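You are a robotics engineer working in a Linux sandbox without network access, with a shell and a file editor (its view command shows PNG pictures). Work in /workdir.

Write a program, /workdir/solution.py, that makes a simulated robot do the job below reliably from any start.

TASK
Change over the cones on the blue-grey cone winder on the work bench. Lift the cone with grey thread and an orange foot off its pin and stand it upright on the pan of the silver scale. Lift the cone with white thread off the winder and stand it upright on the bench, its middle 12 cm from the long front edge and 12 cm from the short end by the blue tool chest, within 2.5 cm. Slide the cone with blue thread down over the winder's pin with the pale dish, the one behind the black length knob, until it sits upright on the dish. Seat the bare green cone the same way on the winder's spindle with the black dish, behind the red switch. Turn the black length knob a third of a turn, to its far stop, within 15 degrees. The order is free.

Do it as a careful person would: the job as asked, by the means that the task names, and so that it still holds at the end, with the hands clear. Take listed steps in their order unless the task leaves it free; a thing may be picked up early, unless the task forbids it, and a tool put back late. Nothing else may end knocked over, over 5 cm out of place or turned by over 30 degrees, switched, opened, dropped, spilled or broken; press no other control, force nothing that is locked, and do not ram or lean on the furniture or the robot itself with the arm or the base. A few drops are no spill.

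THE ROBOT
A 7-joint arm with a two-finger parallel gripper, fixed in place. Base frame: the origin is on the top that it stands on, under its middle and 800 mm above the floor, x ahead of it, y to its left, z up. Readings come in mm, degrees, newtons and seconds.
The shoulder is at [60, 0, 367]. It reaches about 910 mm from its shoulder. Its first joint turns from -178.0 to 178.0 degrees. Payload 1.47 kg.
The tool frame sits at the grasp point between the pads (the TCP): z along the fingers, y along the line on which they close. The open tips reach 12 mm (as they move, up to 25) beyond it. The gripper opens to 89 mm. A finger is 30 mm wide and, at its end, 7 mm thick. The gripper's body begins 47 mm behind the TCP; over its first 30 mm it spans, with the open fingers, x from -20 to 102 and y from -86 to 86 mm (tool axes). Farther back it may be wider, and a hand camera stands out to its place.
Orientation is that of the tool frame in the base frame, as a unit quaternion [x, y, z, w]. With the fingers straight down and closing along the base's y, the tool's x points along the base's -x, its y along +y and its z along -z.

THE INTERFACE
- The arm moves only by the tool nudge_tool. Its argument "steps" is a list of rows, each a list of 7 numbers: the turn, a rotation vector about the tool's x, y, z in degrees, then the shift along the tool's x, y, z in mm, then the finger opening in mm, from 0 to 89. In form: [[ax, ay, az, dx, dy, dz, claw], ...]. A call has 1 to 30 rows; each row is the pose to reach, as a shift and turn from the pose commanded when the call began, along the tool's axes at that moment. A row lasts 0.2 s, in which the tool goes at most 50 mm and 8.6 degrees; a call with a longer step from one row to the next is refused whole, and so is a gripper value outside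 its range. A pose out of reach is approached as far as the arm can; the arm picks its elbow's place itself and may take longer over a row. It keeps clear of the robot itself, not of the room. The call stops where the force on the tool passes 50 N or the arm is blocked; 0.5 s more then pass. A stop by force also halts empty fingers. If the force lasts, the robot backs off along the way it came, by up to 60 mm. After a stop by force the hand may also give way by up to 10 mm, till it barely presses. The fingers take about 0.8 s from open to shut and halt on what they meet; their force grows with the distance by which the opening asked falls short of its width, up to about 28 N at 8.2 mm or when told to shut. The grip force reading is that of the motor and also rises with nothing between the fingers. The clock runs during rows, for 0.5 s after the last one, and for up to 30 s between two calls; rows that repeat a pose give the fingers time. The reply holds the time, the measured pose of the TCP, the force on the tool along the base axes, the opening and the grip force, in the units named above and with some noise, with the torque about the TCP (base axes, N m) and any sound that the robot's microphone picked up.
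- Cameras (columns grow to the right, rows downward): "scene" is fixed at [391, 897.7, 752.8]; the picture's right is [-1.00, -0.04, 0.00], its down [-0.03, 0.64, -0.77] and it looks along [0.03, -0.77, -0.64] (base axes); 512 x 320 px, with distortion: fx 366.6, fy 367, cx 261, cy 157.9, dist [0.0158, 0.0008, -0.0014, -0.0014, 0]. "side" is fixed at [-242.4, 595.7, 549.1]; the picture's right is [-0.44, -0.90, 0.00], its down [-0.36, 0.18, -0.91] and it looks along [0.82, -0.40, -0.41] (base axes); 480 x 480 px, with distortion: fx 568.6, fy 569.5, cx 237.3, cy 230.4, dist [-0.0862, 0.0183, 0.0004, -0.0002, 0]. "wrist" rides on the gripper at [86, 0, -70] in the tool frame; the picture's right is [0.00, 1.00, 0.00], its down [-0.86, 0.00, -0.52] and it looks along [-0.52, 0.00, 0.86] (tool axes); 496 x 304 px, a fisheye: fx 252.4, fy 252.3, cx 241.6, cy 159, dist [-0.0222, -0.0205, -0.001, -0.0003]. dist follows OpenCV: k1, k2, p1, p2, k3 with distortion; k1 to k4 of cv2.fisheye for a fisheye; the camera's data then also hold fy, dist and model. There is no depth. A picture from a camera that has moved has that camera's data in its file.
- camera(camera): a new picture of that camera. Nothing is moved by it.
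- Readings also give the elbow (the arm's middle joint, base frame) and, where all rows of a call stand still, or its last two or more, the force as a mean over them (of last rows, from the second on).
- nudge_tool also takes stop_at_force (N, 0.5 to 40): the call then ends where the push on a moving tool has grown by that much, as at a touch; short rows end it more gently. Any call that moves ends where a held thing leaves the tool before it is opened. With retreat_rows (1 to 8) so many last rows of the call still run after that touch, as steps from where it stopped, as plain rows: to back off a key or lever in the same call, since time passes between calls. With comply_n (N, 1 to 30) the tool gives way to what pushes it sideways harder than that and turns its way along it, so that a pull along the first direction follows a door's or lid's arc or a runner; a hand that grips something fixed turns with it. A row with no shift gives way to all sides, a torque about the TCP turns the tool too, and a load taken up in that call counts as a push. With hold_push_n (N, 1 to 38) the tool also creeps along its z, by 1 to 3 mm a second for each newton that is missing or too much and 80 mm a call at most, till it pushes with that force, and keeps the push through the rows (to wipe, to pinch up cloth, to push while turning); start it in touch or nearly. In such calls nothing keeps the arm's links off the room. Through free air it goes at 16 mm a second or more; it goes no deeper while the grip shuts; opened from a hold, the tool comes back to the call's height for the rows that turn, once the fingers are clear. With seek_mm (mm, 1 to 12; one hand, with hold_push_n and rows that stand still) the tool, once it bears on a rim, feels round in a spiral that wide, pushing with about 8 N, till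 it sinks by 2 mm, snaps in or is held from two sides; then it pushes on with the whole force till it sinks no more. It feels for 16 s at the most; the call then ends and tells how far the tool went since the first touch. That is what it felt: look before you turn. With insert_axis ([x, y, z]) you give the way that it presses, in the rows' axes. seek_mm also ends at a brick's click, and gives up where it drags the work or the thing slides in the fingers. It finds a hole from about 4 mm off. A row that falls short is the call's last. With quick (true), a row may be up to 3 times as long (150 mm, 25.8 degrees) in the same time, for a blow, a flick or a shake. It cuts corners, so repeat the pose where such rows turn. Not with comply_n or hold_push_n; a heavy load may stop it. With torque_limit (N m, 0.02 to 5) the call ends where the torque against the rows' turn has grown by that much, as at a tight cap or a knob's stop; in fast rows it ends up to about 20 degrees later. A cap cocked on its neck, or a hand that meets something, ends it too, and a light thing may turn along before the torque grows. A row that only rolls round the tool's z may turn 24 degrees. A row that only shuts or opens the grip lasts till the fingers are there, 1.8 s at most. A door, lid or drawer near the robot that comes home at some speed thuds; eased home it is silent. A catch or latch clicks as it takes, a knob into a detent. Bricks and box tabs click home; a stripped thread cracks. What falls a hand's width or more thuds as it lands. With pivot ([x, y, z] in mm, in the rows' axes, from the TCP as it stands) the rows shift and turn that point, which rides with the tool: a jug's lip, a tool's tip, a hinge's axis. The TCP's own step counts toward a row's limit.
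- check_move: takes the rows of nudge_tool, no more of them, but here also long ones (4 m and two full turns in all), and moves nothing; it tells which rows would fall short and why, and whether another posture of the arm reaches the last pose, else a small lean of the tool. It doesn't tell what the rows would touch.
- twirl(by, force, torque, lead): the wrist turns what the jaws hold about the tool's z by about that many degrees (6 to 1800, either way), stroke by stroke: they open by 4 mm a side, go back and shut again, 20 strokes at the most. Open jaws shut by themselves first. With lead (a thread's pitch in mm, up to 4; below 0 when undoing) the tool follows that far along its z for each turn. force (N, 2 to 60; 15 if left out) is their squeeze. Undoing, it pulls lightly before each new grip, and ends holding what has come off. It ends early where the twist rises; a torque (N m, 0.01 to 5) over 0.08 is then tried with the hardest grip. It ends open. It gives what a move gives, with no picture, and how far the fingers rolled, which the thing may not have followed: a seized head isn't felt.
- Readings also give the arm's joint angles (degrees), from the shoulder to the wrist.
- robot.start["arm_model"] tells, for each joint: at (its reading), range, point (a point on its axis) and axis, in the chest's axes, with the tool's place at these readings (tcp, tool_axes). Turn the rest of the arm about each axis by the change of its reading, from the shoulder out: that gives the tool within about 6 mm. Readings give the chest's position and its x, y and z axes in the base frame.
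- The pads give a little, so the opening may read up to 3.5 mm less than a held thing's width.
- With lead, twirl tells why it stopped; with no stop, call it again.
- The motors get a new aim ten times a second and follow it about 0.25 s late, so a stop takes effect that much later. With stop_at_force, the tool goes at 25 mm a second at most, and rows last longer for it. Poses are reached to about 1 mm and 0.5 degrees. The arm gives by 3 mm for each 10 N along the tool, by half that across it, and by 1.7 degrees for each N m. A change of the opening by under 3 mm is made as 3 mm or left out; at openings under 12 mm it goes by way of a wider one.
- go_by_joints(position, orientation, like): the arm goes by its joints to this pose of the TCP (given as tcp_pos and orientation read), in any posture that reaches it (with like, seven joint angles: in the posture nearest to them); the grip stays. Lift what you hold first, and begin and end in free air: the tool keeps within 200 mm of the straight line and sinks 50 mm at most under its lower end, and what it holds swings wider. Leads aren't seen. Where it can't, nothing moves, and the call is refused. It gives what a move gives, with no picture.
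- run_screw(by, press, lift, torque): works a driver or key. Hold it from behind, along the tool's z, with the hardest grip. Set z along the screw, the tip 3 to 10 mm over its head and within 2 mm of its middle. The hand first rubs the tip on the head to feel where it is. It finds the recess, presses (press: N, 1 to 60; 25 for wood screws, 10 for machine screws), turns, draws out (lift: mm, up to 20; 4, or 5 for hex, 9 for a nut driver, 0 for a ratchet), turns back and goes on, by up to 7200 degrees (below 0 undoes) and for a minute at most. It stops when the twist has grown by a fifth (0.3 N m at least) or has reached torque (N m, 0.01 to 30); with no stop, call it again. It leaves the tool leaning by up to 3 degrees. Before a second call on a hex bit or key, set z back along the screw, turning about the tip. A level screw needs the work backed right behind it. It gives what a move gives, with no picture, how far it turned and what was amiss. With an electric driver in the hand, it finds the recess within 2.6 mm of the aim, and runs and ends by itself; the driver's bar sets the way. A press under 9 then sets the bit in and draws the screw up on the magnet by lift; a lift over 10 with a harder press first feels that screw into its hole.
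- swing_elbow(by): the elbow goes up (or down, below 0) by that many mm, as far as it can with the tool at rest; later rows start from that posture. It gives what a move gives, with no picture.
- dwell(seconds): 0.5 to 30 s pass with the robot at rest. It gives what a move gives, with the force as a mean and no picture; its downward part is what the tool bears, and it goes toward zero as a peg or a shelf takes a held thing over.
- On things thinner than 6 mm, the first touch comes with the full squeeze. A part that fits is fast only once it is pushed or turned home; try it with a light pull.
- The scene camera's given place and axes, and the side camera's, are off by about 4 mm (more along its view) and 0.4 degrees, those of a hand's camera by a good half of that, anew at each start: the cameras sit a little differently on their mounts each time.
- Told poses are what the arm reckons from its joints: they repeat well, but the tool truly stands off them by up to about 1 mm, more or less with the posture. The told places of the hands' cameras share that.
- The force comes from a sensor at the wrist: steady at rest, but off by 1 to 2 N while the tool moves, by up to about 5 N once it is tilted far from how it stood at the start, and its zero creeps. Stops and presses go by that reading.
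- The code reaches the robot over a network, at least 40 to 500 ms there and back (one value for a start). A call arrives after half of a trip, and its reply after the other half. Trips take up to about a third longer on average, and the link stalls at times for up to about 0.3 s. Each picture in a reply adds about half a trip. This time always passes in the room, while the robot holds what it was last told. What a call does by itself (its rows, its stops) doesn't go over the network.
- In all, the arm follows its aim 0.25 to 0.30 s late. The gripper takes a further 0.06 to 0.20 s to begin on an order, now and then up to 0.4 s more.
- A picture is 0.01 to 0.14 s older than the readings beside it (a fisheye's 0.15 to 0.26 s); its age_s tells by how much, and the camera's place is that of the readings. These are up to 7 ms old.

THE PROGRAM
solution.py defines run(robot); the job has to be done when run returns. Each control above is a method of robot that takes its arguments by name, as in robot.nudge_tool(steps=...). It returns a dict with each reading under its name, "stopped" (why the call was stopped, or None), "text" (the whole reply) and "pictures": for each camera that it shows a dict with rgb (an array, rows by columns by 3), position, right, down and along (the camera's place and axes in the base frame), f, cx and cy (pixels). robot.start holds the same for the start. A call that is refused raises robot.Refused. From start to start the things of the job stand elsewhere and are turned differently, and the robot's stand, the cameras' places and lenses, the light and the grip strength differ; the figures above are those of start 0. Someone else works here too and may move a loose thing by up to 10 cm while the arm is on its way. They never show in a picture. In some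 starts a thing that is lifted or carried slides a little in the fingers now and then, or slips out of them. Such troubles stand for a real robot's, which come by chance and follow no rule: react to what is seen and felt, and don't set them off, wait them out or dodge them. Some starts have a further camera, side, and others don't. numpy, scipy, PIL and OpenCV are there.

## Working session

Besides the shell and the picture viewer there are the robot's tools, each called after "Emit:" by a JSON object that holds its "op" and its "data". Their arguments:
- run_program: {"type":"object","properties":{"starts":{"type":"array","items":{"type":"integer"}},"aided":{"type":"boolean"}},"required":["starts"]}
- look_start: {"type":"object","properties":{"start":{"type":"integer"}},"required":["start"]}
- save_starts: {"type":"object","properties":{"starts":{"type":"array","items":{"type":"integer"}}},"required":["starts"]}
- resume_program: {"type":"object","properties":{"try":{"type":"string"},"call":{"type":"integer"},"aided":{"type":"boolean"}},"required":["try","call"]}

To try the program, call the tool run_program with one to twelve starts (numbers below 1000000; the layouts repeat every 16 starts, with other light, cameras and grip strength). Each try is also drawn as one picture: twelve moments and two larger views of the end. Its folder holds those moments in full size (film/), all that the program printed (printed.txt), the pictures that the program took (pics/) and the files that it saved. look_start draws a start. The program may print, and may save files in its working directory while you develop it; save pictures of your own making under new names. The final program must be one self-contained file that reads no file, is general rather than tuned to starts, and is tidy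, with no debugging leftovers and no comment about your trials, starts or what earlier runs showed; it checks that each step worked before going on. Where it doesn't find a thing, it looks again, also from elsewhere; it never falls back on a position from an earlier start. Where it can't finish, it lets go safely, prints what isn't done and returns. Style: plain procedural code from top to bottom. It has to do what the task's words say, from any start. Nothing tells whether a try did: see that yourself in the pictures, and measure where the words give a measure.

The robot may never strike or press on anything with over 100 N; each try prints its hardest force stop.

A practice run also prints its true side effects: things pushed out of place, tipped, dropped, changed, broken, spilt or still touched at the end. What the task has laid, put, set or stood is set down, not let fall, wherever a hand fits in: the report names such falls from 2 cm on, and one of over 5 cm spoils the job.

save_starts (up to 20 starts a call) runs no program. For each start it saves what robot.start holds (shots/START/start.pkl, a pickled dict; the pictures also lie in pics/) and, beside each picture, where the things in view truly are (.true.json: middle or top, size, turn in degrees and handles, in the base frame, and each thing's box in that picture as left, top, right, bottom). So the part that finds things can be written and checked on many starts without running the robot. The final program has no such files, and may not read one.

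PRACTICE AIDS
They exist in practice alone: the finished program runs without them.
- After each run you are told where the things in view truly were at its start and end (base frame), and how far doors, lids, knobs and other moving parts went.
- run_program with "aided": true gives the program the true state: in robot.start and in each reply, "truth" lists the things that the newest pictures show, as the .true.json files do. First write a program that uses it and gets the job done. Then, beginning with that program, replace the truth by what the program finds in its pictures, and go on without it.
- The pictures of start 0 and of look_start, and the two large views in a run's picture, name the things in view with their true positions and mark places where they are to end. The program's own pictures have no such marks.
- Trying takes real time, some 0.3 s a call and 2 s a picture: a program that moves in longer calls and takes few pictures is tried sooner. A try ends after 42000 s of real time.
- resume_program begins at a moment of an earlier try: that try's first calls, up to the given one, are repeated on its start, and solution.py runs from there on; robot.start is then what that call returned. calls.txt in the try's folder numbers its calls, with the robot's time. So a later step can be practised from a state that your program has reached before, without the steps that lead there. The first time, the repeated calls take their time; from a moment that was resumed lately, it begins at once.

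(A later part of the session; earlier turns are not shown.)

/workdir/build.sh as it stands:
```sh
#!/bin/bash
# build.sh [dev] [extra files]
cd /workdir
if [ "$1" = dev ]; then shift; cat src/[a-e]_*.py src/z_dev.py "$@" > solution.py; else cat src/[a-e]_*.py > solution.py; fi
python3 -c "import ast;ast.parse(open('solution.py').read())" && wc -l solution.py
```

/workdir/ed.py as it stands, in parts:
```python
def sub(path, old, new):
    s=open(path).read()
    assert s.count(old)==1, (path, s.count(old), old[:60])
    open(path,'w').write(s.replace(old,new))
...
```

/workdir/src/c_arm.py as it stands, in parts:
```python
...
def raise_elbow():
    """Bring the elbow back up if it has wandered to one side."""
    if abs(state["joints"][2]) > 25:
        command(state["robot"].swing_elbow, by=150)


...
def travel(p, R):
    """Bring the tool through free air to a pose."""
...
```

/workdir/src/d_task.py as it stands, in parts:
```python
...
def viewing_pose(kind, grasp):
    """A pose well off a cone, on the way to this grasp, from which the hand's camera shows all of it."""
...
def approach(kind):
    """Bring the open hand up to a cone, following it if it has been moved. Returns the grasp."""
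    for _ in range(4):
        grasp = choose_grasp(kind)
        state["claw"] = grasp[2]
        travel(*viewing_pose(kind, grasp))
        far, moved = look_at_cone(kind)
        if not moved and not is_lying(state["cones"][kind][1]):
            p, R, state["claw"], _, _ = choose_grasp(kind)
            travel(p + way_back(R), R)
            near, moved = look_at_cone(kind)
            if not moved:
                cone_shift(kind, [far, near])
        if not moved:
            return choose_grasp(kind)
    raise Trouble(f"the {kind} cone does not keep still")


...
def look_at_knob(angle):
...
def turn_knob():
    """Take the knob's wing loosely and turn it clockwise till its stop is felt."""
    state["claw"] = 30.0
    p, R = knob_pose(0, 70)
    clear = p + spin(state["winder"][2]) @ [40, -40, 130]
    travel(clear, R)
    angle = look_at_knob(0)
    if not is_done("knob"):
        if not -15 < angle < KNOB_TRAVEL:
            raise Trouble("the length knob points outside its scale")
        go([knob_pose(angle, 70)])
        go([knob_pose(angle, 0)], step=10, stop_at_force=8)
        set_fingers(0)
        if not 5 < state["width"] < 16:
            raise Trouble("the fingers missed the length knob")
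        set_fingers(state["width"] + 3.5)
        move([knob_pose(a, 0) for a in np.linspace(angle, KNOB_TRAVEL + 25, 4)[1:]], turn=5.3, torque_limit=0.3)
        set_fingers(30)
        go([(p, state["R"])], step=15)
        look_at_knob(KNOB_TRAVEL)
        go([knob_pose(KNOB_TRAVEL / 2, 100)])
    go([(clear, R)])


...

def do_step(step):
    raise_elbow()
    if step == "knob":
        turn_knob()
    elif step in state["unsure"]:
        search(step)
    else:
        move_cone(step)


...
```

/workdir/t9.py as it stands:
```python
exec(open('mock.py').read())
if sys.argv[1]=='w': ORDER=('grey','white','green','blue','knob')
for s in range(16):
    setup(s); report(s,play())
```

View /workdir/runs/007_start14/film.png

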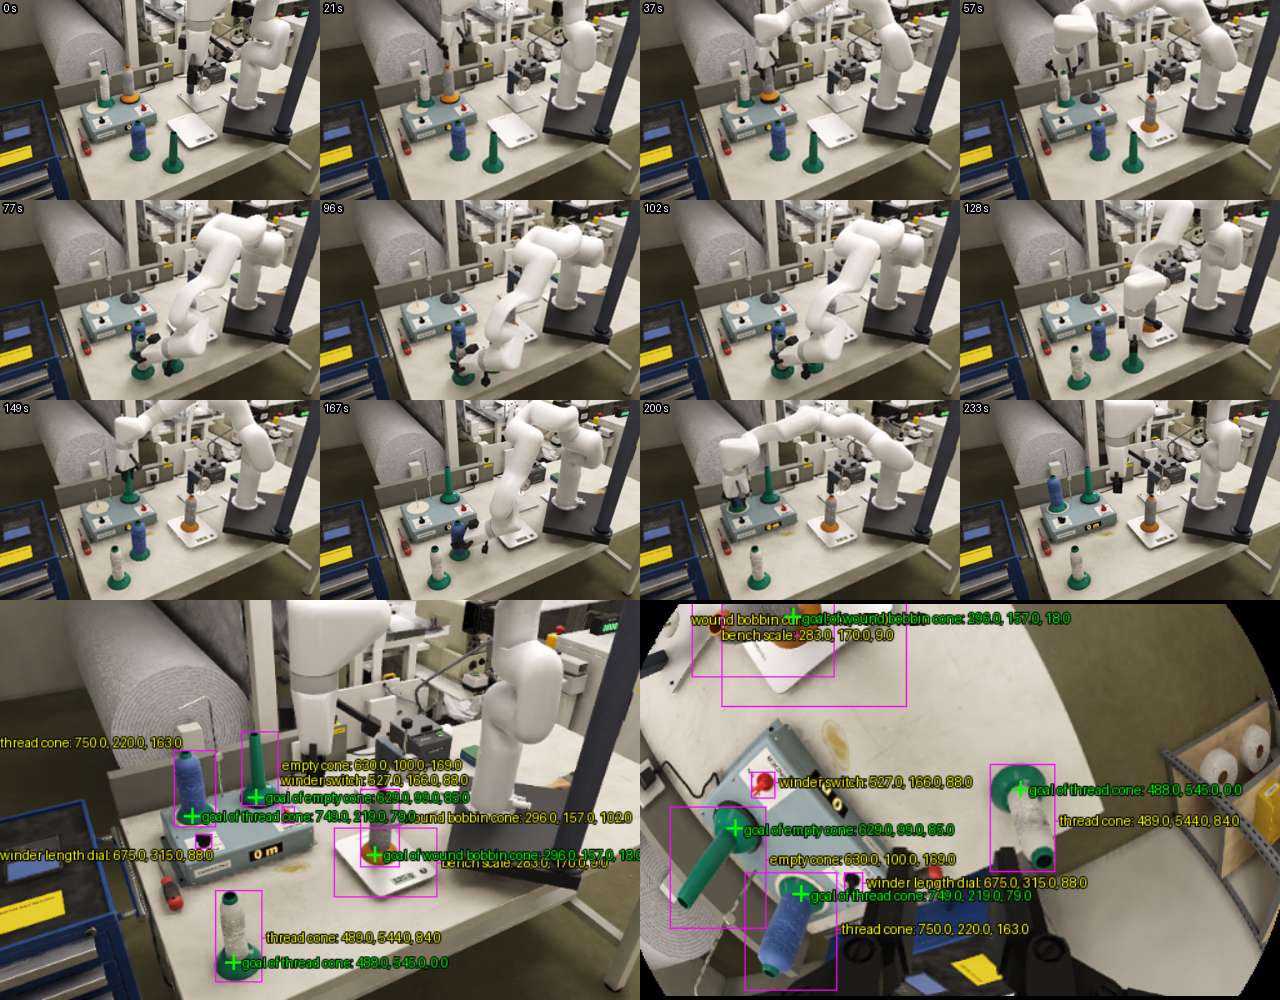

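```bash
cd /workdir && cat ed.py && python3 - <<'E'
exec(open('ed.py').read())
sub(D,'''        travel(*viewing_pose(kind, grasp))
        far, moved''','''        travel(*viewing_pose(kind, grasp))
        raise_elbow()
        far, moved''')
sub(D,'''def do_step(step):
    raise_elbow()
''','''def do_step(step):
''')
sub(D,'''    travel(clear, R)
    angle = look_at_knob(0)''','''    travel(clear, R)
    raise_elbow()
    angle = look_at_knob(0)''')
E
./build.sh dev && (timeout 500 python3 t9.py g | tail -20)
```

```text
def sub(path, old, new):
    s=open(path).read()
    assert s.count(old)==1, (path, s.count(old), old[:60])
    open(path,'w').write(s.replace(old,new))
def cut(path, start, end, new):
    s=open(path).read()
    i=s.index(start); j=s.index(end,i) if end else len(s)
    open(path,'w').write(s[:i]+new+s[j:])
A,B,C,D,Z=[f'/workdir/src/{n}.py' for n in ('a_head','b_vision','c_arm','d_task','z_dev')]
1542 solution.py
0 True t 156 high 9.9 gap 23 arm 44 bend 19 swings 0 grey -31/90:31 -31/90:50 -31/90:31 -31/90:31 -13/90:50 white -20/35:28 -20/35:28 -20/35:28 -10/35:27 green 19/90:50 19/90:50 19/90:50 19/90:50 -32/90:18 blue 4/28:28 4/28:28 4/28:28 -20/28:28 knob
1 True t 155 high 9.5 gap 24 arm 44 bend 25 swings 0 grey -28/90:32 -28/90:50 -28/90:32 -28/90:32 -4/90:50 white -20/35:28 -20/35:28 -20/35:28 8/35:25 green 18/90:50 18/90:50 18/90:50 18/90:50 -28/90:18 blue 7/28:28 7/28:28 7/28:28 -20/28:28 knob
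2 True t 156 high 9.9 gap 24 arm 44 bend 25 swings 0 grey -28/90:32 -28/90:50 -28/90:32 -28/90:32 -4/90:50 white -20/35:28 -20/35:28 -20/35:28 -16/35:26 green 18/90:50 18/90:50 18/90:50 18/90:50 -28/90:18 blue 10/28:28 10/28:28 10/28:28 -20/28:28 knob
3 True t 154 high 10.1 gap 23 arm 44 bend 19 swings 0 grey -31/90:31 -31/90:50 -31/90:31 -31/90:31 -13/90:50 white -20/35:28 -20/35:28 -20/35:28 9/35:42 green 6/90:50 6/90:50 6/90:50 6/90:50 -31/90:18 blue -1/28:28 -1/28:28 -1/28:28 -20/28:28 knob
4 True t 149 high 8.0 gap 23 arm 44 bend 27 swings 0 grey -25/90:32 -25/90:50 -25/90:32 -25/90:32 -2/90:50 white -36/34:3 -36/34:3 -36/34:3 13/35:42 green 17/90:50 17/90:50 17/90:50 17/90:50 -25/90:18 blue 5/28:28 5/28:28 5/28:28 -20/28:28 knob
5 True t 154 high 9.7 gap 23 arm 44 bend 19 swings 0 grey -31/90:31 -31/90:50 -31/90:31 -31/90:31 -13/90:50 white -20/35:28 -20/35:28 -20/35:28 9/35:42 green 8/90:50 8/90:50 8/90:50 8/90:50 -32/90:18 blue 0/28:28 0/28:28 0/28:28 -20/28:28 knob
6 True t 156 high 9.7 gap 23 arm 44 bend 18 swings 0 grey -31/90:31 -31/90:50 -31/90:31 -31/90:31 -13/90:50 white -20/35:26 -20/35:26 -20/35:26 -30/35:24 green 12/90:50 12/90:50 12/90:50 12/90:50 -32/90:18 blue 8/28:28 8/28:28 8/28:28 -20/28:28 knob
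7 True t 149 high 8.0 gap 24 arm 44 bend 26 swings 0 grey -28/90:32 -28/90:50 -28/90:32 -28/90:32 -4/90:50 white -38/34:4 -38/34:4 -38/34:4 13/35:49 green 10/90:50 10/90:50 10/90:50 10/90:50 -28/90:18 blue 5/28:28 5/28:28 5/28:28 -20/28:28 knob
8 True t 156 high 9.9 gap 24 arm 44 bend 25 swings 0 grey -28/90:32 -28/90:50 -28/90:32 -28/90:32 -4/90:50 white -20/35:28 -20/35:28 -20/35:28 -21/35:25 green 18/90:50 18/90:50 18/90:50 18/90:50 -28/90:18 blue 13/28:28 13/28:28 13/28:28 -20/28:28 knob
9 True t 155 high 9.9 gap 23 arm 44 bend 26 swings 0 grey -31/90:32 -31/90:50 -31/90:32 -31/90:32 -6/90:50 white -20/35:28 -20/35:28 -20/35:28 -5/35:26 green 20/90:50 20/90:50 20/90:50 20/90:50 -31/90:18 blue 11/28:28 11/28:28 11/28:28 -20/28:28 knob
10 True t 154 high 10.1 gap 23 arm 44 bend 19 swings 0 grey -31/90:31 -31/90:50 -31/90:31 -31/90:31 -13/90:50 white -20/35:28 -20/35:28 -20/35:28 -5/35:25 green 11/90:50 11/90:50 11/90:50 11/90:50 -32/90:18 blue 4/28:28 4/28:28 4/28:28 -20/28:28 knob
11 True t 155 high 9.7 gap 23 arm 40 bend 24 swings 0 grey -25/90:32 -25/90:50 -25/90:32 -25/90:32 -2/90:50 white -20/35:28 -20/35:28 -20/35:28 13/35:28 green 20/90:50 20/90:50 20/90:50 20/90:50 -25/90:18 blue 7/28:28 7/28:28 7/28:28 -20/28:28 knob
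12 True t 154 high 9.7 gap 23 arm 44 bend 26 swings 0 grey -31/90:32 -31/90:50 -31/90:32 -31/90:32 -6/90:50 white -20/35:28 -20/35:28 -20/35:28 14/35:42 green 16/90:50 16/90:50 16/90:50 16/90:50 -31/90:18 blue 2/28:28 2/28:28 2/28:28 -20/28:28 knob
13 True t 154 high 9.7 gap 24 arm 44 bend 25 swings 0 grey -28/90:32 -28/90:50 -28/90:32 -28/90:32 -4/90:50 white -20/35:28 -20/35:28 -20/35:28 13/35:42 green 14/90:50 14/90:50 14/90:50 14/90:50 -28/90:18 blue 5/28:28 5/28:28 5/28:28 -20/28:28 knob
14 True t 150 high 8.2 gap 24 arm 44 bend 26 swings 0 grey -28/90:32 -28/90:50 -28/90:32 -28/90:32 -4/90:50 white -38/34:4 -38/34:4 -38/34:4 8/35:37 green 20/90:50 20/90:50 20/90:50 20/90:50 -28/90:18 blue 5/28:28 5/28:28 5/28:28 -20/28:28 knob
15 True t 148 high 8.6 gap 23 arm 44 bend 27 swings 0 grey -25/90:32 -25/90:50 -25/90:32 -25/90:32 -2/90:50 white -36/34:3 -36/34:3 -36/34:3 13/35:42 green 17/90:50 17/90:50 17/90:50 17/90:50 -25/90:18 blue 3/28:28 3/28:28 3/28:28 -20/28:28 knob
```

Emit:
{"op": "run_program", "data": {"starts": [100,101,102,103,104,105,106,107,108,109,110,111]}}

```text
start 100: the program ran to its end; ended at 196 s after 122 calls; force stops 0; side effects: none; picture: runs/008_start100/film.png
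truly, at the start (base frame, mm): wound bobbin cone middle [665.0, 134.0, 169.0], turned -135.0 degrees; bench scale pan top [331.0, 192.0, 18.0], turned -135.0 degrees; thread cone middle [731.0, 228.0, 162.0], turned 136.0 degrees; work bench top top [156.0, 57.0, 0.0], turned -135.0 degrees; thread cone middle [502.0, 417.0, 84.0], turned -135.0 degrees; winder supply pin top [785.0, 255.0, 79.0], turned -135.0 degrees; empty cone middle [339.0, 410.0, 84.0], turned -135.0 degrees; winder spindle seat top [665.0, 134.0, 85.0], turned -135.0 degrees; winder length dial middle [711.0, 350.0, 88.0], turned to 0.0 degrees (shut 0.0, open 120.0); bench scale tare button middle [218.0, 227.0, 19.0], slid to -0.0 (shut 0.0, open 2.0); bench scale middle [318.0, 205.0, 9.0], turned -135.0 degrees
truly, at the end (base frame, mm): wound bobbin cone middle [335.0, 188.0, 102.0], turned -114.0 degrees; bench scale pan top [331.0, 192.0, 18.0], turned -135.0 degrees; thread cone middle [520.0, 575.0, 84.0], turned 166.0 degrees; work bench top top [156.0, 57.0, 0.0], turned -135.0 degrees; thread cone middle [785.0, 254.0, 163.0], turned -170.0 degrees; winder supply pin top [785.0, 255.0, 79.0], turned -135.0 degrees; empty cone middle [664.0, 134.0, 169.0], turned 177.0 degrees; winder spindle seat top [665.0, 134.0, 85.0], turned -135.0 degrees; winder length dial middle [711.0, 350.0, 88.0], turned to 120.0 degrees (shut 0.0, open 120.0); winder switch middle [562.0, 202.0, 88.0], turned to 0.0 degrees (shut 0.0, open 60.0); bench scale middle [318.0, 205.0, 9.0], turned -135.0 degrees
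truly, parts that move: winder length dial turns from 0 (shut) to 120 (open) degrees: 0 at the start, 0 to 120 on the way, 120 at the end; bench scale tare button slides from 0 (shut) to 2 (open) mm: -0 at the start, -0 to -0 on the way, -0 at the end; winder switch turns from 0 (shut) to 60 (open) degrees: 0 at the start, 0 to 0 on the way, 0 at the end; gauge plunger slides from 0 (shut) to 50 (open) mm: 49.8 at the start, 49.8 to 49.8 on the way, 49.8 at the end; thickness gauge needle turns from -5 (shut) to 305 (open) degrees: 298.8 at the start, 298.8 to 298.8 on the way, 298.8 at the end; winder spindle turns from 0 (shut) to 360 (open) degrees: 0 at the start, -0.5 to 0 on the way, -0.4 at the end; bench power switch turns from 0 (shut) to 90 (open) degrees: 90 at the start, 90 to 90 on the way, 90 at the end
The cones are changed over and the length knob is at its stop.

start 101: the program ran to its end; ended at 210 s after 123 calls; force stops 0; side effects: none; picture: runs/008_start101/film.png
truly, at the start (base frame, mm): wound bobbin cone middle [665.0, 64.0, 169.0], turned -135.0 degrees; bench scale pan top [331.0, 122.0, 18.0], turned -135.0 degrees; thread cone middle [785.0, 184.0, 163.0], turned -135.0 degrees; work bench top top [156.0, -14.0, 0.0], turned -135.0 degrees; thread cone middle [502.0, 347.0, 84.0], turned -135.0 degrees; winder supply pin top [785.0, 184.0, 79.0], turned -135.0 degrees; empty cone middle [363.0, 317.0, 84.0], turned 44.0 degrees; winder spindle seat top [665.0, 64.0, 85.0], turned -135.0 degrees; winder length dial middle [711.0, 279.0, 88.0], turned to 0.0 degrees (shut 0.0, open 120.0); gauge plunger middle [325.0, -113.0, 183.0], slid to 49.8 (shut 0.0, open 50.0); bench power switch middle [580.0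, -311.0, 144.0], turned to 90.0 degrees (shut 0.0, open 90.0)
truly, at the end (base frame, mm): wound bobbin cone middle [333.0, 120.0, 102.0], turned -117.0 degrees; bench scale pan top [331.0, 122.0, 18.0], turned -135.0 degrees; thread cone middle [523.0, 507.0, 84.0], turned -104.0 degrees; work bench top top [156.0, -14.0, 0.0], turned -135.0 degrees; thread cone middle [785.0, 184.0, 163.0], turned -155.0 degrees; winder supply pin top [785.0, 184.0, 79.0], turned -135.0 degrees; empty cone middle [666.0, 63.0, 169.0], turned 4.0 degrees; winder spindle seat top [665.0, 64.0, 85.0], turned -135.0 degrees; winder length dial middle [711.0, 279.0, 88.0], turned to 120.0 degrees (shut 0.0, open 120.0); winder switch middle [562.0, 131.0, 88.0], turned to 0.0 degrees (shut 0.0, open 60.0); bench scale middle [318.0, 134.0, 9.0], turned -135.0 degrees
truly, parts that move: winder length dial turns from 0 (shut) to 120 (open) degrees: 0 at the start, 0 to 120 on the way, 120 at the end; gauge plunger slides from 0 (shut) to 50 (open) mm: 49.8 at the start, 49.8 to 49.8 on the way, 49.8 at the end; bench power switch turns from 0 (shut) to 90 (open) degrees: 90 at the start, 90 to 90 on the way, 90 at the end; winder switch turns from 0 (shut) to 60 (open) degrees: 0 at the start, 0 to 0 on the way, 0 at the end; thickness gauge needle turns from -5 (shut) to 305 (open) degrees: 298.8 at the start, 298.8 to 298.8 on the way, 298.8 at the end; bench scale tare button slides from 0 (shut) to 2 (open) mm: -0 at the start, -0 to -0 on the way, -0 at the end; winder spindle turns from 0 (shut) to 360 (open) degrees: 0 at the start, -1 to 0 on the way, -1 at the end
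The cones are changed over and the length knob is at its stop.

start 102: the program ran to its end; ended at 283 s after 146 calls; force stops 0; side effects: none; picture: runs/008_start102/film.png
truly, at the start (base frame, mm): wound bobbin cone middle [665.0, 64.0, 169.0], turned -135.0 degrees; bench scale pan top [331.0, 122.0, 18.0], turned -135.0 degrees; thread cone middle [791.0, 184.0, 163.0], turned -40.0 degrees; work bench top top [156.0, -14.0, 0.0], turned -135.0 degrees; thread cone middle [449.0, 407.0, 84.0], turned -164.0 degrees; winder supply pin top [785.0, 184.0, 79.0], turned -135.0 degrees; empty cone middle [339.0, 339.0, 84.0], turned -135.0 degrees; winder spindle seat top [665.0, 64.0, 85.0], turned -135.0 degrees; winder length dial middle [711.0, 279.0, 88.0], turned to 0.0 degrees (shut 0.0, open 120.0); gauge plunger middle [325.0, -113.0, 183.0], slid to 49.8 (shut 0.0, open 50.0); winder switch middle [562.0, 131.0, 88.0], turned to 0.0 degrees (shut 0.0, open 60.0); winder spindle middle [665.0, 64.0, 98.0], turned to 0.0 degrees (shut 0.0, open 360.0); bench scale middle [318.0, 134.0, 9.0], turned -135.0 degrees; bench scale tare button middle [218.0, 156.0, 19.0], slid to -0.0 (shut 0.0, open 2.0); winder plug middle [635.0, -211.0, 70.0], turned -135.0 degrees; bench power switch middle [580.0, -311.0, 144.0], turned to 90.0 degrees (shut 0.0, open 90.0)
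truly, at the end (base frame, mm): wound bobbin cone middle [334.0, 119.0, 102.0], turned -121.0 degrees; bench scale pan top [331.0, 122.0, 18.0], turned -135.0 degrees; thread cone middle [523.0, 505.0, 84.0], turned 4.0 degrees; work bench top top [156.0, -14.0, 0.0], turned -135.0 degrees; thread cone middle [787.0, 183.0, 163.0], turned 169.0 degrees; winder supply pin top [785.0, 184.0, 79.0], turned -135.0 degrees; empty cone middle [666.0, 64.0, 169.0], turned 178.0 degrees; winder spindle seat top [665.0, 64.0, 85.0], turned -135.0 degrees; winder length dial middle [711.0, 279.0, 88.0], turned to 120.0 degrees (shut 0.0, open 120.0); winder switch middle [562.0, 131.0, 88.0], turned to 0.0 degrees (shut 0.0, open 60.0); bench scale middle [318.0, 134.0, 9.0], turned -135.0 degrees
truly, parts that move: winder length dial turns from 0 (shut) to 120 (open) degrees: 0 at the start, 0 to 120 on the way, 120 at the end; gauge plunger slides from 0 (shut) to 50 (open) mm: 49.8 at the start, 49.8 to 49.8 on the way, 49.8 at the end; winder switch turns from 0 (shut) to 60 (open) degrees: 0 at the start, 0 to 0 on the way, 0 at the end; winder spindle turns from 0 (shut) to 360 (open) degrees: 0 at the start, -0.1 to 0.1 on the way, -0.1 at the end; bench scale tare button slides from 0 (shut) to 2 (open) mm: -0 at the start, -0 to -0 on the way, -0 at the end; bench power switch turns from 0 (shut) to 90 (open) degrees: 90 at the start, 90 to 90 on the way, 90 at the end; thickness gauge needle turns from -5 (shut) to 305 (open) degrees: 298.8 at the start, 298.8 to 298.8 on the way, 298.8 at the end
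Trouble: the white cone has slid in the fingers.
The cones are changed over and the length knob is at its stop.

start 103: the program ran to its end; ended at 195 s after 120 calls; force stops 0; side effects: none; picture: runs/008_start103/film.png
truly, at the start (base frame, mm): wound bobbin cone middle [629.0, 99.0, 169.0], turned -135.0 degrees; bench scale pan top [296.0, 157.0, 18.0], turned -135.0 degrees; thread cone middle [727.0, 171.0, 162.0], turned 43.0 degrees; work bench top top [120.0, 21.0, 0.0], turned -135.0 degrees; thread cone middle [467.0, 382.0, 84.0], turned -135.0 degrees; winder supply pin top [749.0, 219.0, 79.0], turned -135.0 degrees; empty cone middle [348.0, 331.0, 84.0], turned -151.0 degrees; winder spindle seat top [629.0, 99.0, 85.0], turned -135.0 degrees; winder length dial middle [675.0, 315.0, 88.0], turned to 0.0 degrees (shut 0.0, open 120.0); gauge plunger middle [290.0, -78.0, 183.0], slid to 49.8 (shut 0.0, open 50.0); winder switch middle [527.0, 166.0, 88.0], turned to 0.0 degrees (shut 0.0, open 60.0); winder spindle middle [629.0, 99.0, 98.0], turned to 0.0 degrees (shut 0.0, open 360.0); bench scale middle [283.0, 170.0, 9.0], turned -135.0 degrees; winder plug middle [600.0, -175.0, 70.0], turned -135.0 degrees; cone winder cord middle [609.0, -77.0, 9.0]; bench power switch middle [545.0, -276.0, 144.0], turned to 90.0 degrees (shut 0.0, open 90.0)
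truly, at the end (base frame, mm): wound bobbin cone middle [296.0, 156.0, 102.0], turned -113.0 degrees; bench scale pan top [296.0, 157.0, 18.0], turned -135.0 degrees; thread cone middle [487.0, 541.0, 84.0], turned 91.0 degrees; work bench top top [120.0, 21.0, 0.0], turned -135.0 degrees; thread cone middle [751.0, 219.0, 163.0], turned -160.0 degrees; winder supply pin top [749.0, 219.0, 79.0], turned -135.0 degrees; empty cone middle [630.0, 99.0, 169.0], turned 174.0 degrees; winder spindle seat top [629.0, 99.0, 85.0], turned -135.0 degrees; winder length dial middle [675.0, 315.0, 88.0], turned to 120.0 degrees (shut 0.0, open 120.0); winder switch middle [527.0, 166.0, 88.0], turned to 0.0 degrees (shut 0.0, open 60.0); bench scale middle [283.0, 170.0, 9.0], turned -135.0 degrees
truly, parts that move: winder length dial turns from 0 (shut) to 120 (open) degrees: 0 at the start, 0 to 120 on the way, 120 at the end; gauge plunger slides from 0 (shut) to 50 (open) mm: 49.8 at the start, 49.8 to 49.8 on the way, 49.8 at the end; winder switch turns from 0 (shut) to 60 (open) degrees: 0 at the start, 0 to 0 on the way, 0 at the end; winder spindle turns from 0 (shut) to 360 (open) degrees: 0 at the start, -1.1 to 0 on the way, -1.1 at the end; bench power switch turns from 0 (shut) to 90 (open) degrees: 90 at the start, 90 to 90 on the way, 90 at the end; thickness gauge needle turns from -5 (shut) to 305 (open) degrees: 298.8 at the start, 298.8 to 298.8 on the way, 298.8 at the end; bench scale tare button slides from 0 (shut) to 2 (open) mm: -0 at the start, -0 to -0 on the way, -0 at the end
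The cones are changed over and the length knob is at its stop.

start 104: the program ran to its end; ended at 223 s after 122 calls; force stops 0; side effects: none; picture: runs/008_start104/film.png
truly, at the start (base frame, mm): wound bobbin cone middle [629.0, 99.0, 169.0], turned -135.0 degrees; bench scale pan top [296.0, 157.0, 18.0], turned -135.0 degrees; thread cone middle [750.0, 219.0, 163.0], turned -135.0 degrees; work bench top top [120.0, 21.0, 0.0], turned -135.0 degrees; thread cone middle [411.0, 436.0, 84.0], turned 119.0 degrees; winder supply pin top [750.0, 219.0, 79.0], turned -135.0 degrees; empty cone middle [304.0, 375.0, 84.0], turned -135.0 degrees; winder spindle seat top [629.0, 99.0, 85.0], turned -135.0 degrees; winder length dial middle [675.0, 315.0, 88.0], turned to 0.0 degrees (shut 0.0, open 120.0); bench scale middle [283.0, 170.0, 9.0], turned -135.0 degrees; bench scale tare button middle [183.0, 192.0, 19.0], slid to -0.0 (shut 0.0, open 2.0); winder switch middle [527.0, 166.0, 88.0], turned to 0.0 degrees (shut 0.0, open 60.0); gauge plunger middle [290.0, -78.0, 183.0], slid to 49.8 (shut 0.0, open 50.0); thickness gauge needle middle [263.0, -56.0, 135.0], turned to 298.8 degrees (shut -5.0, open 305.0)
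truly, at the end (base frame, mm): wound bobbin cone middle [297.0, 156.0, 102.0], turned -112.0 degrees; bench scale pan top [296.0, 157.0, 18.0], turned -135.0 degrees; thread cone middle [487.0, 541.0, 84.0], turned -140.0 degrees; work bench top top [120.0, 21.0, 0.0], turned -135.0 degrees; thread cone middle [749.0, 218.0, 163.0], turned 86.0 degrees; winder supply pin top [750.0, 219.0, 79.0], turned -135.0 degrees; empty cone middle [629.0, 98.0, 169.0], turned 176.0 degrees; winder spindle seat top [629.0, 99.0, 85.0], turned -135.0 degrees; winder length dial middle [675.0, 315.0, 88.0], turned to 120.0 degrees (shut 0.0, open 120.0); winder switch middle [527.0, 166.0, 88.0], turned to 0.0 degrees (shut 0.0, open 60.0); bench scale middle [283.0, 170.0, 9.0], turned -135.0 degrees
truly, parts that move: winder length dial turns from 0 (shut) to 120 (open) degrees: 0 at the start, 0 to 120 on the way, 120 at the end; bench scale tare button slides from 0 (shut) to 2 (open) mm: -0 at the start, -0 to -0 on the way, -0 at the end; winder switch turns from 0 (shut) to 60 (open) degrees: 0 at the start, 0 to 0 on the way, 0 at the end; gauge plunger slides from 0 (shut) to 50 (open) mm: 49.8 at the start, 49.8 to 49.8 on the way, 49.8 at the end; thickness gauge needle turns from -5 (shut) to 305 (open) degrees: 298.8 at the start, 298.8 to 298.8 on the way, 298.8 at the end; winder spindle turns from 0 (shut) to 360 (open) degrees: 0 at the start, -1.2 to 0 on the way, -1.2 at the end; bench power switch turns from 0 (shut) to 90 (open) degrees: 90 at the start, 90 to 90 on the way, 90 at the end
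The cones are changed over and the length knob is at its stop.

start 105: the program ran to its end; ended at 181 s after 123 calls; force stops 0; side effects: none; picture: runs/008_start105/film.png
truly, at the start (base frame, mm): wound bobbin cone middle [594.0, 64.0, 169.0], turned -135.0 degrees; bench scale pan top [260.0, 122.0, 18.0], turned -135.0 degrees; thread cone middle [714.0, 184.0, 163.0], turned -135.0 degrees; work bench top top [85.0, -14.0, 0.0], turned -135.0 degrees; thread cone middle [384.0, 385.0, 84.0], turned 48.0 degrees; winder supply pin top [714.0, 184.0, 79.0], turned -135.0 degrees; empty cone middle [269.0, 339.0, 84.0], turned -135.0 degrees; winder spindle seat top [594.0, 64.0, 85.0], turned -135.0 degrees; winder length dial middle [640.0, 279.0, 88.0], turned to 0.0 degrees (shut 0.0, open 120.0); gauge plunger middle [255.0, -113.0, 183.0], slid to 49.8 (shut 0.0, open 50.0); winder switch middle [491.0, 131.0, 88.0], turned to 0.0 degrees (shut 0.0, open 60.0); winder spindle middle [594.0, 64.0, 98.0], turned to 0.0 degrees (shut 0.0, open 360.0); bench power switch middle [509.0, -311.0, 144.0], turned to 90.0 degrees (shut 0.0, open 90.0); winder plug middle [564.0, -211.0, 70.0], turned -135.0 degrees; cone winder cord middle [574.0, -112.0, 9.0]; bench scale middle [247.0, 134.0, 9.0], turned -135.0 degrees
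truly, at the end (base frame, mm): wound bobbin cone middle [262.0, 120.0, 102.0], turned -111.0 degrees; bench scale pan top [260.0, 122.0, 18.0], turned -135.0 degrees; thread cone middle [453.0, 508.0, 84.0], turned -120.0 degrees; work bench top top [85.0, -14.0, 0.0], turned -135.0 degrees; thread cone middle [717.0, 182.0, 163.0], turned 14.0 degrees; winder supply pin top [714.0, 184.0, 79.0], turned -135.0 degrees; empty cone middle [595.0, 63.0, 169.0], turned 173.0 degrees; winder spindle seat top [594.0, 64.0, 85.0], turned -135.0 degrees; winder length dial middle [640.0, 279.0, 88.0], turned to 120.0 degrees (shut 0.0, open 120.0); winder switch middle [491.0, 131.0, 88.0], turned to 0.0 degrees (shut 0.0, open 60.0); bench scale middle [247.0, 134.0, 9.0], turned -135.0 degrees
truly, parts that move: winder length dial turns from 0 (shut) to 120 (open) degrees: 0 at the start, 0 to 120 on the way, 120 at the end; gauge plunger slides from 0 (shut) to 50 (open) mm: 49.8 at the start, 49.8 to 49.8 on the way, 49.8 at the end; winder switch turns from 0 (shut) to 60 (open) degrees: 0 at the start, 0 to 0 on the way, 0 at the end; winder spindle turns from 0 (shut) to 360 (open) degrees: 0 at the start, -0.3 to 0 on the way, -0.3 at the end; bench power switch turns from 0 (shut) to 90 (open) degrees: 90 at the start, 90 to 90 on the way, 90 at the end; thickness gauge needle turns from -5 (shut) to 305 (open) degrees: 298.8 at the start, 298.8 to 298.8 on the way, 298.8 at the end; bench scale tare button slides from 0 (shut) to 2 (open) mm: -0 at the start, -0 to -0 on the way, -0 at the end
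The cones are changed over and the length knob is at its stop.

start 106: the program ran to its end; ended at 252 s after 151 calls; force stops 0; side effects: none; picture: runs/008_start106/film.png
truly, at the start (base frame, mm): wound bobbin cone middle [665.0, 64.0, 169.0], turned -135.0 degrees; bench scale pan top [331.0, 122.0, 18.0], turned -135.0 degrees; thread cone middle [785.0, 184.0, 163.0], turned -135.0 degrees; work bench top top [156.0, -14.0, 0.0], turned -135.0 degrees; thread cone middle [473.0, 384.0, 84.0], turned -131.0 degrees; winder supply pin top [785.0, 184.0, 79.0], turned -135.0 degrees; empty cone middle [351.0, 339.0, 84.0], turned 47.0 degrees; winder spindle seat top [665.0, 64.0, 85.0], turned -135.0 degrees; winder length dial middle [711.0, 279.0, 88.0], turned to 0.0 degrees (shut 0.0, open 120.0); winder switch middle [562.0, 131.0, 88.0], turned to 0.0 degrees (shut 0.0, open 60.0); winder spindle middle [665.0, 64.0, 98.0], turned to 0.0 degrees (shut 0.0, open 360.0); bench scale middle [318.0, 134.0, 9.0], turned -135.0 degrees
truly, at the end (base frame, mm): wound bobbin cone middle [334.0, 122.0, 102.0], turned -119.0 degrees; bench scale pan top [331.0, 122.0, 18.0], turned -135.0 degrees; thread cone middle [521.0, 508.0, 84.0], turned -89.0 degrees; work bench top top [156.0, -14.0, 0.0], turned -135.0 degrees; thread cone middle [781.0, 183.0, 163.0], turned 145.0 degrees; winder supply pin top [785.0, 184.0, 79.0], turned -135.0 degrees; empty cone middle [666.0, 65.0, 169.0], turned 2.0 degrees; winder spindle seat top [665.0, 64.0, 85.0], turned -135.0 degrees; winder length dial middle [711.0, 279.0, 88.0], turned to 120.0 degrees (shut 0.0, open 120.0); winder switch middle [562.0, 131.0, 88.0], turned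 to 0.0 degrees (shut 0.0, open 60.0); bench scale middle [318.0, 134.0, 9.0], turned -135.0 degrees
truly, parts that move: winder length dial turns from 0 (shut) to 120 (open) degrees: 0 at the start, 0 to 120 on the way, 120 at the end; winder switch turns from 0 (shut) to 60 (open) degrees: 0 at the start, 0 to 0 on the way, 0 at the end; winder spindle turns from 0 (shut) to 360 (open) degrees: 0 at the start, -1.3 to 0 on the way, -0.1 at the end; gauge plunger slides from 0 (shut) to 50 (open) mm: 49.8 at the start, 49.8 to 49.8 on the way, 49.8 at the end; thickness gauge needle turns from -5 (shut) to 305 (open) degrees: 298.8 at the start, 298.8 to 298.8 on the way, 298.8 at the end; bench scale tare button slides from 0 (shut) to 2 (open) mm: -0 at the start, -0 to -0 on the way, -0 at the end; bench power switch turns from 0 (shut) to 90 (open) degrees: 90 at the start, 90 to 90 on the way, 90 at the end
Trouble: the white cone has slid in the fingers.
Trouble: the blue cone slipped out of the fingers.
Trouble: the arm was stopped on its way.
The cones are changed over and the length knob is at its stop.

start 107: the program ran to its end; ended at 225 s after 146 calls; force stops 0; side effects: none; picture: runs/008_start107/film.png
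truly, at the start (base frame, mm): wound bobbin cone middle [665.0, 134.0, 169.0], turned -135.0 degrees; bench scale pan top [331.0, 192.0, 18.0], turned -135.0 degrees; thread cone middle [785.0, 255.0, 163.0], turned -135.0 degrees; work bench top top [156.0, 57.0, 0.0], turned -135.0 degrees; thread cone middle [490.0, 436.0, 84.0], turned -101.0 degrees; winder supply pin top [785.0, 255.0, 79.0], turned -135.0 degrees; empty cone middle [317.0, 426.0, 84.0], turned 137.0 degrees; winder spindle seat top [665.0, 134.0, 85.0], turned -135.0 degrees; winder length dial middle [711.0, 350.0, 88.0], turned to 0.0 degrees (shut 0.0, open 120.0); bench scale tare button middle [218.0, 227.0, 19.0], slid to -0.0 (shut 0.0, open 2.0); bench scale middle [318.0, 205.0, 9.0], turned -135.0 degrees; gauge plunger middle [325.0, -42.0, 183.0], slid to 49.8 (shut 0.0, open 50.0); winder switch middle [562.0, 202.0, 88.0], turned to 0.0 degrees (shut 0.0, open 60.0)
truly, at the end (base frame, mm): wound bobbin cone middle [334.0, 191.0, 102.0], turned -94.0 degrees; bench scale pan top [331.0, 192.0, 18.0], turned -135.0 degrees; thread cone middle [525.0, 578.0, 84.0], turned -101.0 degrees; work bench top top [156.0, 57.0, 0.0], turned -135.0 degrees; thread cone middle [786.0, 253.0, 163.0], turned -130.0 degrees; winder supply pin top [785.0, 255.0, 79.0], turned -135.0 degrees; empty cone middle [666.0, 135.0, 169.0], turned 98.0 degrees; winder spindle seat top [665.0, 134.0, 85.0], turned -135.0 degrees; winder length dial middle [711.0, 350.0, 88.0], turned to 120.0 degrees (shut 0.0, open 120.0); winder switch middle [562.0, 202.0, 88.0], turned to 0.0 degrees (shut 0.0, open 60.0); bench scale middle [318.0, 205.0, 9.0], turned -135.0 degrees
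truly, parts that move: winder length dial turns from 0 (shut) to 120 (open) degrees: 0 at the start, 0 to 120 on the way, 120 at the end; bench scale tare button slides from 0 (shut) to 2 (open) mm: -0 at the start, -0 to -0 on the way, -0 at the end; gauge plunger slides from 0 (shut) to 50 (open) mm: 49.8 at the start, 49.8 to 49.8 on the way, 49.8 at the end; winder switch turns from 0 (shut) to 60 (open) degrees: 0 at the start, 0 to 0 on the way, 0 at the end; thickness gauge needle turns from -5 (shut) to 305 (open) degrees: 298.8 at the start, 298.8 to 298.8 on the way, 298.8 at the end; winder spindle turns from 0 (shut) to 360 (open) degrees: 0 at the start, -1.2 to 0 on the way, -1.1 at the end; bench power switch turns from 0 (shut) to 90 (open) degrees: 90 at the start, 90 to 90 on the way, 90 at the end
Trouble: the grey cone slipped out of the fingers.
The cones are changed over and the length knob is at its stop.

start 108: the program ran to its end; ended at 206 s after 122 calls; force stops 0; side effects: none; picture: runs/008_start108/film.png
truly, at the start (base frame, mm): wound bobbin cone middle [594.0, 64.0, 169.0], turned -135.0 degrees; bench scale pan top [260.0, 122.0, 18.0], turned -135.0 degrees; thread cone middle [714.0, 184.0, 163.0], turned -135.0 degrees; work bench top top [85.0, -14.0, 0.0], turned -135.0 degrees; thread cone middle [458.0, 334.0, 84.0], turned -130.0 degrees; winder supply pin top [714.0, 184.0, 79.0], turned -135.0 degrees; empty cone middle [286.0, 319.0, 84.0], turned 141.0 degrees; winder spindle seat top [594.0, 64.0, 85.0], turned -135.0 degrees; winder length dial middle [640.0, 279.0, 88.0], turned to 0.0 degrees (shut 0.0, open 120.0); winder switch middle [491.0, 131.0, 88.0], turned to 0.0 degrees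 (shut 0.0, open 60.0)
truly, at the end (base frame, mm): wound bobbin cone middle [262.0, 123.0, 102.0], turned -111.0 degrees; bench scale pan top [260.0, 122.0, 18.0], turned -135.0 degrees; thread cone middle [452.0, 508.0, 84.0], turned -100.0 degrees; work bench top top [85.0, -14.0, 0.0], turned -135.0 degrees; thread cone middle [715.0, 184.0, 163.0], turned -151.0 degrees; winder supply pin top [714.0, 184.0, 79.0], turned -135.0 degrees; empty cone middle [595.0, 64.0, 169.0], turned 93.0 degrees; winder spindle seat top [594.0, 64.0, 85.0], turned -135.0 degrees; winder length dial middle [640.0, 279.0, 88.0], turned to 120.0 degrees (shut 0.0, open 120.0); winder switch middle [491.0, 131.0, 88.0], turned to 0.0 degrees (shut 0.0, open 60.0); bench scale middle [247.0, 134.0, 9.0], turned -135.0 degrees
truly, parts that move: winder length dial turns from 0 (shut) to 120 (open) degrees: 0 at the start, 0 to 120 on the way, 120 at the end; winder switch turns from 0 (shut) to 60 (open) degrees: 0 at the start, 0 to 0 on the way, 0 at the end; gauge plunger slides from 0 (shut) to 50 (open) mm: 49.8 at the start, 49.8 to 49.8 on the way, 49.8 at the end; thickness gauge needle turns from -5 (shut) to 305 (open) degrees: 298.8 at the start, 298.8 to 298.8 on the way, 298.8 at the end; bench scale tare button slides from 0 (shut) to 2 (open) mm: -0 at the start, -0 to -0 on the way, -0 at the end; winder spindle turns from 0 (shut) to 360 (open) degrees: 0 at the start, -0.2 to 0.8 on the way, 0.7 at the end; bench power switch turns from 0 (shut) to 90 (open) degrees: 90 at the start, 90 to 90 on the way, 90 at the end
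The cones are changed over and the length knob is at its stop.

start 109: the program ran to its end; ended at 224 s after 159 calls; force stops 0; side effects: none; picture: runs/008_start109/film.png
truly, at the start (base frame, mm): wound bobbin cone middle [629.0, 99.0, 169.0], turned -135.0 degrees; bench scale pan top [296.0, 157.0, 18.0], turned -135.0 degrees; thread cone middle [750.0, 219.0, 163.0], turned -135.0 degrees; work bench top top [120.0, 21.0, 0.0], turned -135.0 degrees; thread cone middle [467.0, 382.0, 84.0], turned -135.0 degrees; winder supply pin top [750.0, 219.0, 79.0], turned -135.0 degrees; empty cone middle [331.0, 351.0, 84.0], turned 33.0 degrees; winder spindle seat top [629.0, 99.0, 85.0], turned -135.0 degrees; winder length dial middle [675.0, 315.0, 88.0], turned to 0.0 degrees (shut 0.0, open 120.0); bench scale tare button middle [183.0, 192.0, 19.0], slid to -0.0 (shut 0.0, open 2.0); bench scale middle [283.0, 170.0, 9.0], turned -135.0 degrees
truly, at the end (base frame, mm): wound bobbin cone middle [296.0, 160.0, 102.0], turned -116.0 degrees; bench scale pan top [296.0, 157.0, 18.0], turned -135.0 degrees; thread cone middle [488.0, 554.0, 84.0], turned -68.0 degrees; work bench top top [120.0, 21.0, 0.0], turned -135.0 degrees; thread cone middle [750.0, 225.0, 163.0], turned -160.0 degrees; winder supply pin top [750.0, 219.0, 79.0], turned -135.0 degrees; empty cone middle [628.0, 98.0, 169.0], turned 0.0 degrees; winder spindle seat top [629.0, 99.0, 85.0], turned -135.0 degrees; winder length dial middle [675.0, 315.0, 88.0], turned to 120.0 degrees (shut 0.0, open 120.0); winder switch middle [527.0, 166.0, 88.0], turned to 0.0 degrees (shut 0.0, open 60.0); bench scale middle [283.0, 170.0, 9.0], turned -135.0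 degrees
truly, parts that move: winder length dial turns from 0 (shut) to 120 (open) degrees: 0 at the start, 0 to 120 on the way, 120 at the end; bench scale tare button slides from 0 (shut) to 2 (open) mm: -0 at the start, -0 to -0 on the way, -0 at the end; winder switch turns from 0 (shut) to 60 (open) degrees: 0 at the start, 0 to 0 on the way, 0 at the end; gauge plunger slides from 0 (shut) to 50 (open) mm: 49.8 at the start, 49.8 to 49.8 on the way, 49.8 at the end; thickness gauge needle turns from -5 (shut) to 305 (open) degrees: 298.8 at the start, 298.8 to 298.8 on the way, 298.8 at the end; winder spindle turns from 0 (shut) to 360 (open) degrees: 0 at the start, -0.2 to 0.8 on the way, 0.8 at the end; bench power switch turns from 0 (shut) to 90 (open) degrees: 90 at the start, 90 to 90 on the way, 90 at the end
Trouble: the white cone has slid in the fingers.
The cones are changed over and the length knob is at its stop.

start 110: the program ran to its end; ended at 290 s after 155 calls; force stops 0; side effects: none; picture: runs/008_start110/film.png
truly, at the start (base frame, mm): wound bobbin cone middle [629.0, 99.0, 169.0], turned -135.0 degrees; bench scale pan top [296.0, 157.0, 18.0], turned -135.0 degrees; thread cone middle [728.0, 168.0, 162.0], turned 151.0 degrees; work bench top top [120.0, 21.0, 0.0], turned -135.0 degrees; thread cone middle [467.0, 382.0, 84.0], turned -135.0 degrees; winder supply pin top [749.0, 219.0, 79.0], turned -135.0 degrees; empty cone middle [310.0, 405.0, 84.0], turned -173.0 degrees; winder spindle seat top [629.0, 99.0, 85.0], turned -135.0 degrees; winder length dial middle [675.0, 315.0, 88.0], turned to 0.0 degrees (shut 0.0, open 120.0); winder switch middle [527.0, 166.0, 88.0], turned to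 0.0 degrees (shut 0.0, open 60.0); gauge plunger middle [290.0, -78.0, 183.0], slid to 49.8 (shut 0.0, open 50.0); thickness gauge needle middle [264.0, -56.0, 135.0], turned to 298.8 degrees (shut -5.0, open 305.0); winder spindle middle [629.0, 99.0, 98.0], turned to 0.0 degrees (shut 0.0, open 360.0); bench scale middle [283.0, 170.0, 9.0], turned -135.0 degrees; bench scale tare button middle [183.0, 192.0, 19.0], slid to -0.0 (shut 0.0, open 2.0)
truly, at the end (base frame, mm): wound bobbin cone middle [297.0, 156.0, 102.0], turned -112.0 degrees; bench scale pan top [296.0, 157.0, 18.0], turned -135.0 degrees; thread cone middle [487.0, 544.0, 84.0], turned -148.0 degrees; work bench top top [120.0, 21.0, 0.0], turned -135.0 degrees; thread cone middle [750.0, 219.0, 163.0], turned -165.0 degrees; winder supply pin top [749.0, 219.0, 79.0], turned -135.0 degrees; empty cone middle [631.0, 98.0, 169.0], turned 129.0 degrees; winder spindle seat top [629.0, 99.0, 85.0], turned -135.0 degrees; winder length dial middle [675.0, 315.0, 88.0], turned to 120.0 degrees (shut 0.0, open 120.0); winder switch middle [527.0, 166.0, 88.0], turned to 0.0 degrees (shut 0.0, open 60.0); bench scale middle [283.0, 170.0, 9.0], turned -135.0 degrees
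truly, parts that move: winder length dial turns from 0 (shut) to 120 (open) degrees: 0 at the start, 0 to 120 on the way, 120 at the end; winder switch turns from 0 (shut) to 60 (open) degrees: 0 at the start, 0 to 0 on the way, 0 at the end; gauge plunger slides from 0 (shut) to 50 (open) mm: 49.8 at the start, 49.8 to 49.8 on the way, 49.8 at the end; thickness gauge needle turns from -5 (shut) to 305 (open) degrees: 298.8 at the start, 298.8 to 298.8 on the way, 298.8 at the end; winder spindle turns from 0 (shut) to 360 (open) degrees: 0 at the start, -0.1 to 0 on the way, -0.1 at the end; bench scale tare button slides from 0 (shut) to 2 (open) mm: -0 at the start, -0 to -0 on the way, -0 at the end; bench power switch turns from 0 (shut) to 90 (open) degrees: 90 at the start, 90 to 90 on the way, 90 at the end
Trouble: the arm was stopped on its way.
Trouble: the green cone slipped out of the fingers.
The cones are changed over and the length knob is at its stop.

start 111: the program ran to its end; ended at 174 s after 118 calls; force stops 0; side effects: none; picture: runs/008_start111/film.png
truly, at the start (base frame, mm): wound bobbin cone middle [665.0, 134.0, 169.0], turned -135.0 degrees; bench scale pan top [331.0, 192.0, 18.0], turned -135.0 degrees; thread cone middle [740.0, 216.0, 162.0], turned 139.0 degrees; work bench top top [156.0, 57.0, 0.0], turned -135.0 degrees; thread cone middle [502.0, 395.0, 84.0], turned -83.0 degrees; winder supply pin top [785.0, 255.0, 79.0], turned -135.0 degrees; empty cone middle [339.0, 410.0, 84.0], turned -135.0 degrees; winder spindle seat top [665.0, 134.0, 85.0], turned -135.0 degrees; winder length dial middle [711.0, 350.0, 88.0], turned to 0.0 degrees (shut 0.0, open 120.0); bench scale tare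 button middle [218.0, 227.0, 19.0], slid to -0.0 (shut 0.0, open 2.0); bench scale middle [318.0, 205.0, 9.0], turned -135.0 degrees
truly, at the end (base frame, mm): wound bobbin cone middle [332.0, 194.0, 102.0], turned -115.0 degrees; bench scale pan top [331.0, 192.0, 18.0], turned -135.0 degrees; thread cone middle [523.0, 584.0, 84.0], turned -162.0 degrees; work bench top top [156.0, 57.0, 0.0], turned -135.0 degrees; thread cone middle [786.0, 259.0, 163.0], turned -107.0 degrees; winder supply pin top [785.0, 255.0, 79.0], turned -135.0 degrees; empty cone middle [664.0, 133.0, 169.0], turned 177.0 degrees; winder spindle seat top [665.0, 134.0, 85.0], turned -135.0 degrees; winder length dial middle [711.0, 350.0, 88.0], turned to 120.0 degrees (shut 0.0, open 120.0); winder switch middle [562.0, 202.0, 88.0], turned to 0.0 degrees (shut 0.0, open 60.0); bench scale middle [318.0, 205.0, 9.0], turned -135.0 degrees
truly, parts that move: winder length dial turns from 0 (shut) to 120 (open) degrees: 0 at the start, 0 to 120 on the way, 120 at the end; bench scale tare button slides from 0 (shut) to 2 (open) mm: -0 at the start, -0 to -0 on the way, -0 at the end; winder switch turns from 0 (shut) to 60 (open) degrees: 0 at the start, 0 to 0 on the way, 0 at the end; gauge plunger slides from 0 (shut) to 50 (open) mm: 49.8 at the start, 49.8 to 49.8 on the way, 49.8 at the end; thickness gauge needle turns from -5 (shut) to 305 (open) degrees: 298.8 at the start, 298.8 to 298.8 on the way, 298.8 at the end; winder spindle turns from 0 (shut) to 360 (open) degrees: 0 at the start, 0 to 4.9 on the way, 4.9 at the end; bench power switch turns from 0 (shut) to 90 (open) degrees: 90 at the start, 90 to 90 on the way, 90 at the end
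The cones are changed over and the length knob is at its stop.
```

```bash
cd /workdir && grep TROUBLE runs/008_*/log.txt; grep -h measure_winder runs/008_*/log.txt; grep -h "find_bench_edge" runs/008_start109/log.txt runs/008_start111/log.txt
```

```text
runs/008_start102/log.txt: 97.4 TROUBLE the white cone has slid in the fingers
runs/008_start106/log.txt: 87.6 TROUBLE the white cone has slid in the fingers
runs/008_start106/log.txt:206.6 TROUBLE the blue cone slipped out of the fingers
runs/008_start106/log.txt:207.5 TROUBLE the arm was stopped on its way
runs/008_start107/log.txt: 38.0 TROUBLE the grey cone slipped out of the fingers
runs/008_start109/log.txt: 70.2 TROUBLE the white cone has slid in the fingers
runs/008_start110/log.txt: 82.2 TROUBLE the arm was stopped on its way
runs/008_start110/log.txt:152.7 TROUBLE the green cone slipped out of the fingers
  9.8    measure_winder True [ 666.7  134.7 -134.5] [ 0.6 -0.5  4.5 -0.2 -0.1  0.2] (0.2s)
 16.6    measure_winder True [ 665.3   63.1 -134.9] [-0.1  1.6  0.6  0.  -0.1 -0. ] (0.2s)
 16.5    measure_winder True [ 666.    62.3 -134.9] [-0.8  1.3 -1.7  0.1 -0.1 -0.2] (0.2s)
 12.4    measure_winder True [ 630.7   98.4 -135. ] [ 0.5  0.4  2.   0.  -0.   0. ] (0.1s)
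 11.9    measure_winder True [ 628.4   98.1 -135.1] [-0.2 -0.1  3.   0.1 -0.  -0. ] (0.2s)
 13.3    measure_winder True [ 592.9   63.5 -135. ] [ 1.   1.4  2.1 -0.1 -0.1 -0. ] (0.1s)
 11.9    measure_winder True [ 664.3   64.  -135. ] [-0.4 -0.9  0.2 -0.1 -0.1 -0. ] (0.1s)
 11.2    measure_winder True [ 665.9  134.6 -134.9] [ 0.4 -0.4 -2.6 -0.1 -0.1  0.1] (0.2s)
 10.5    measure_winder True [ 593.7   64.3 -134.9] [-0.6 -0.8  2.5 -0.3  0.1 -0. ] (0.2s)
  9.3    measure_winder True [ 630.2  105.2 -135. ] [ 1.2 -1.2 -2.1 -0.3 -0.3  0. ] (0.2s)
 15.9    measure_winder True [ 629.9   98.8 -135.1] [ 1.   2.3  1.3  0.  -0.1  0.2] (0.2s)
  9.7    measure_winder True [ 665.9  137.9 -135.1] [ 1.1  0.3 -0.  -0.2 -0.2 -0. ] (0.1s)
  9.3    find_bench_edge 135.4 535.9 (0.1s)
  9.3    find_bench_edge 45.0 336.7 (0.1s)
  9.7    find_bench_edge 135.1 535.0 (0.1s)
  9.7    find_bench_edge 44.8 334.6 (0.0s)
```

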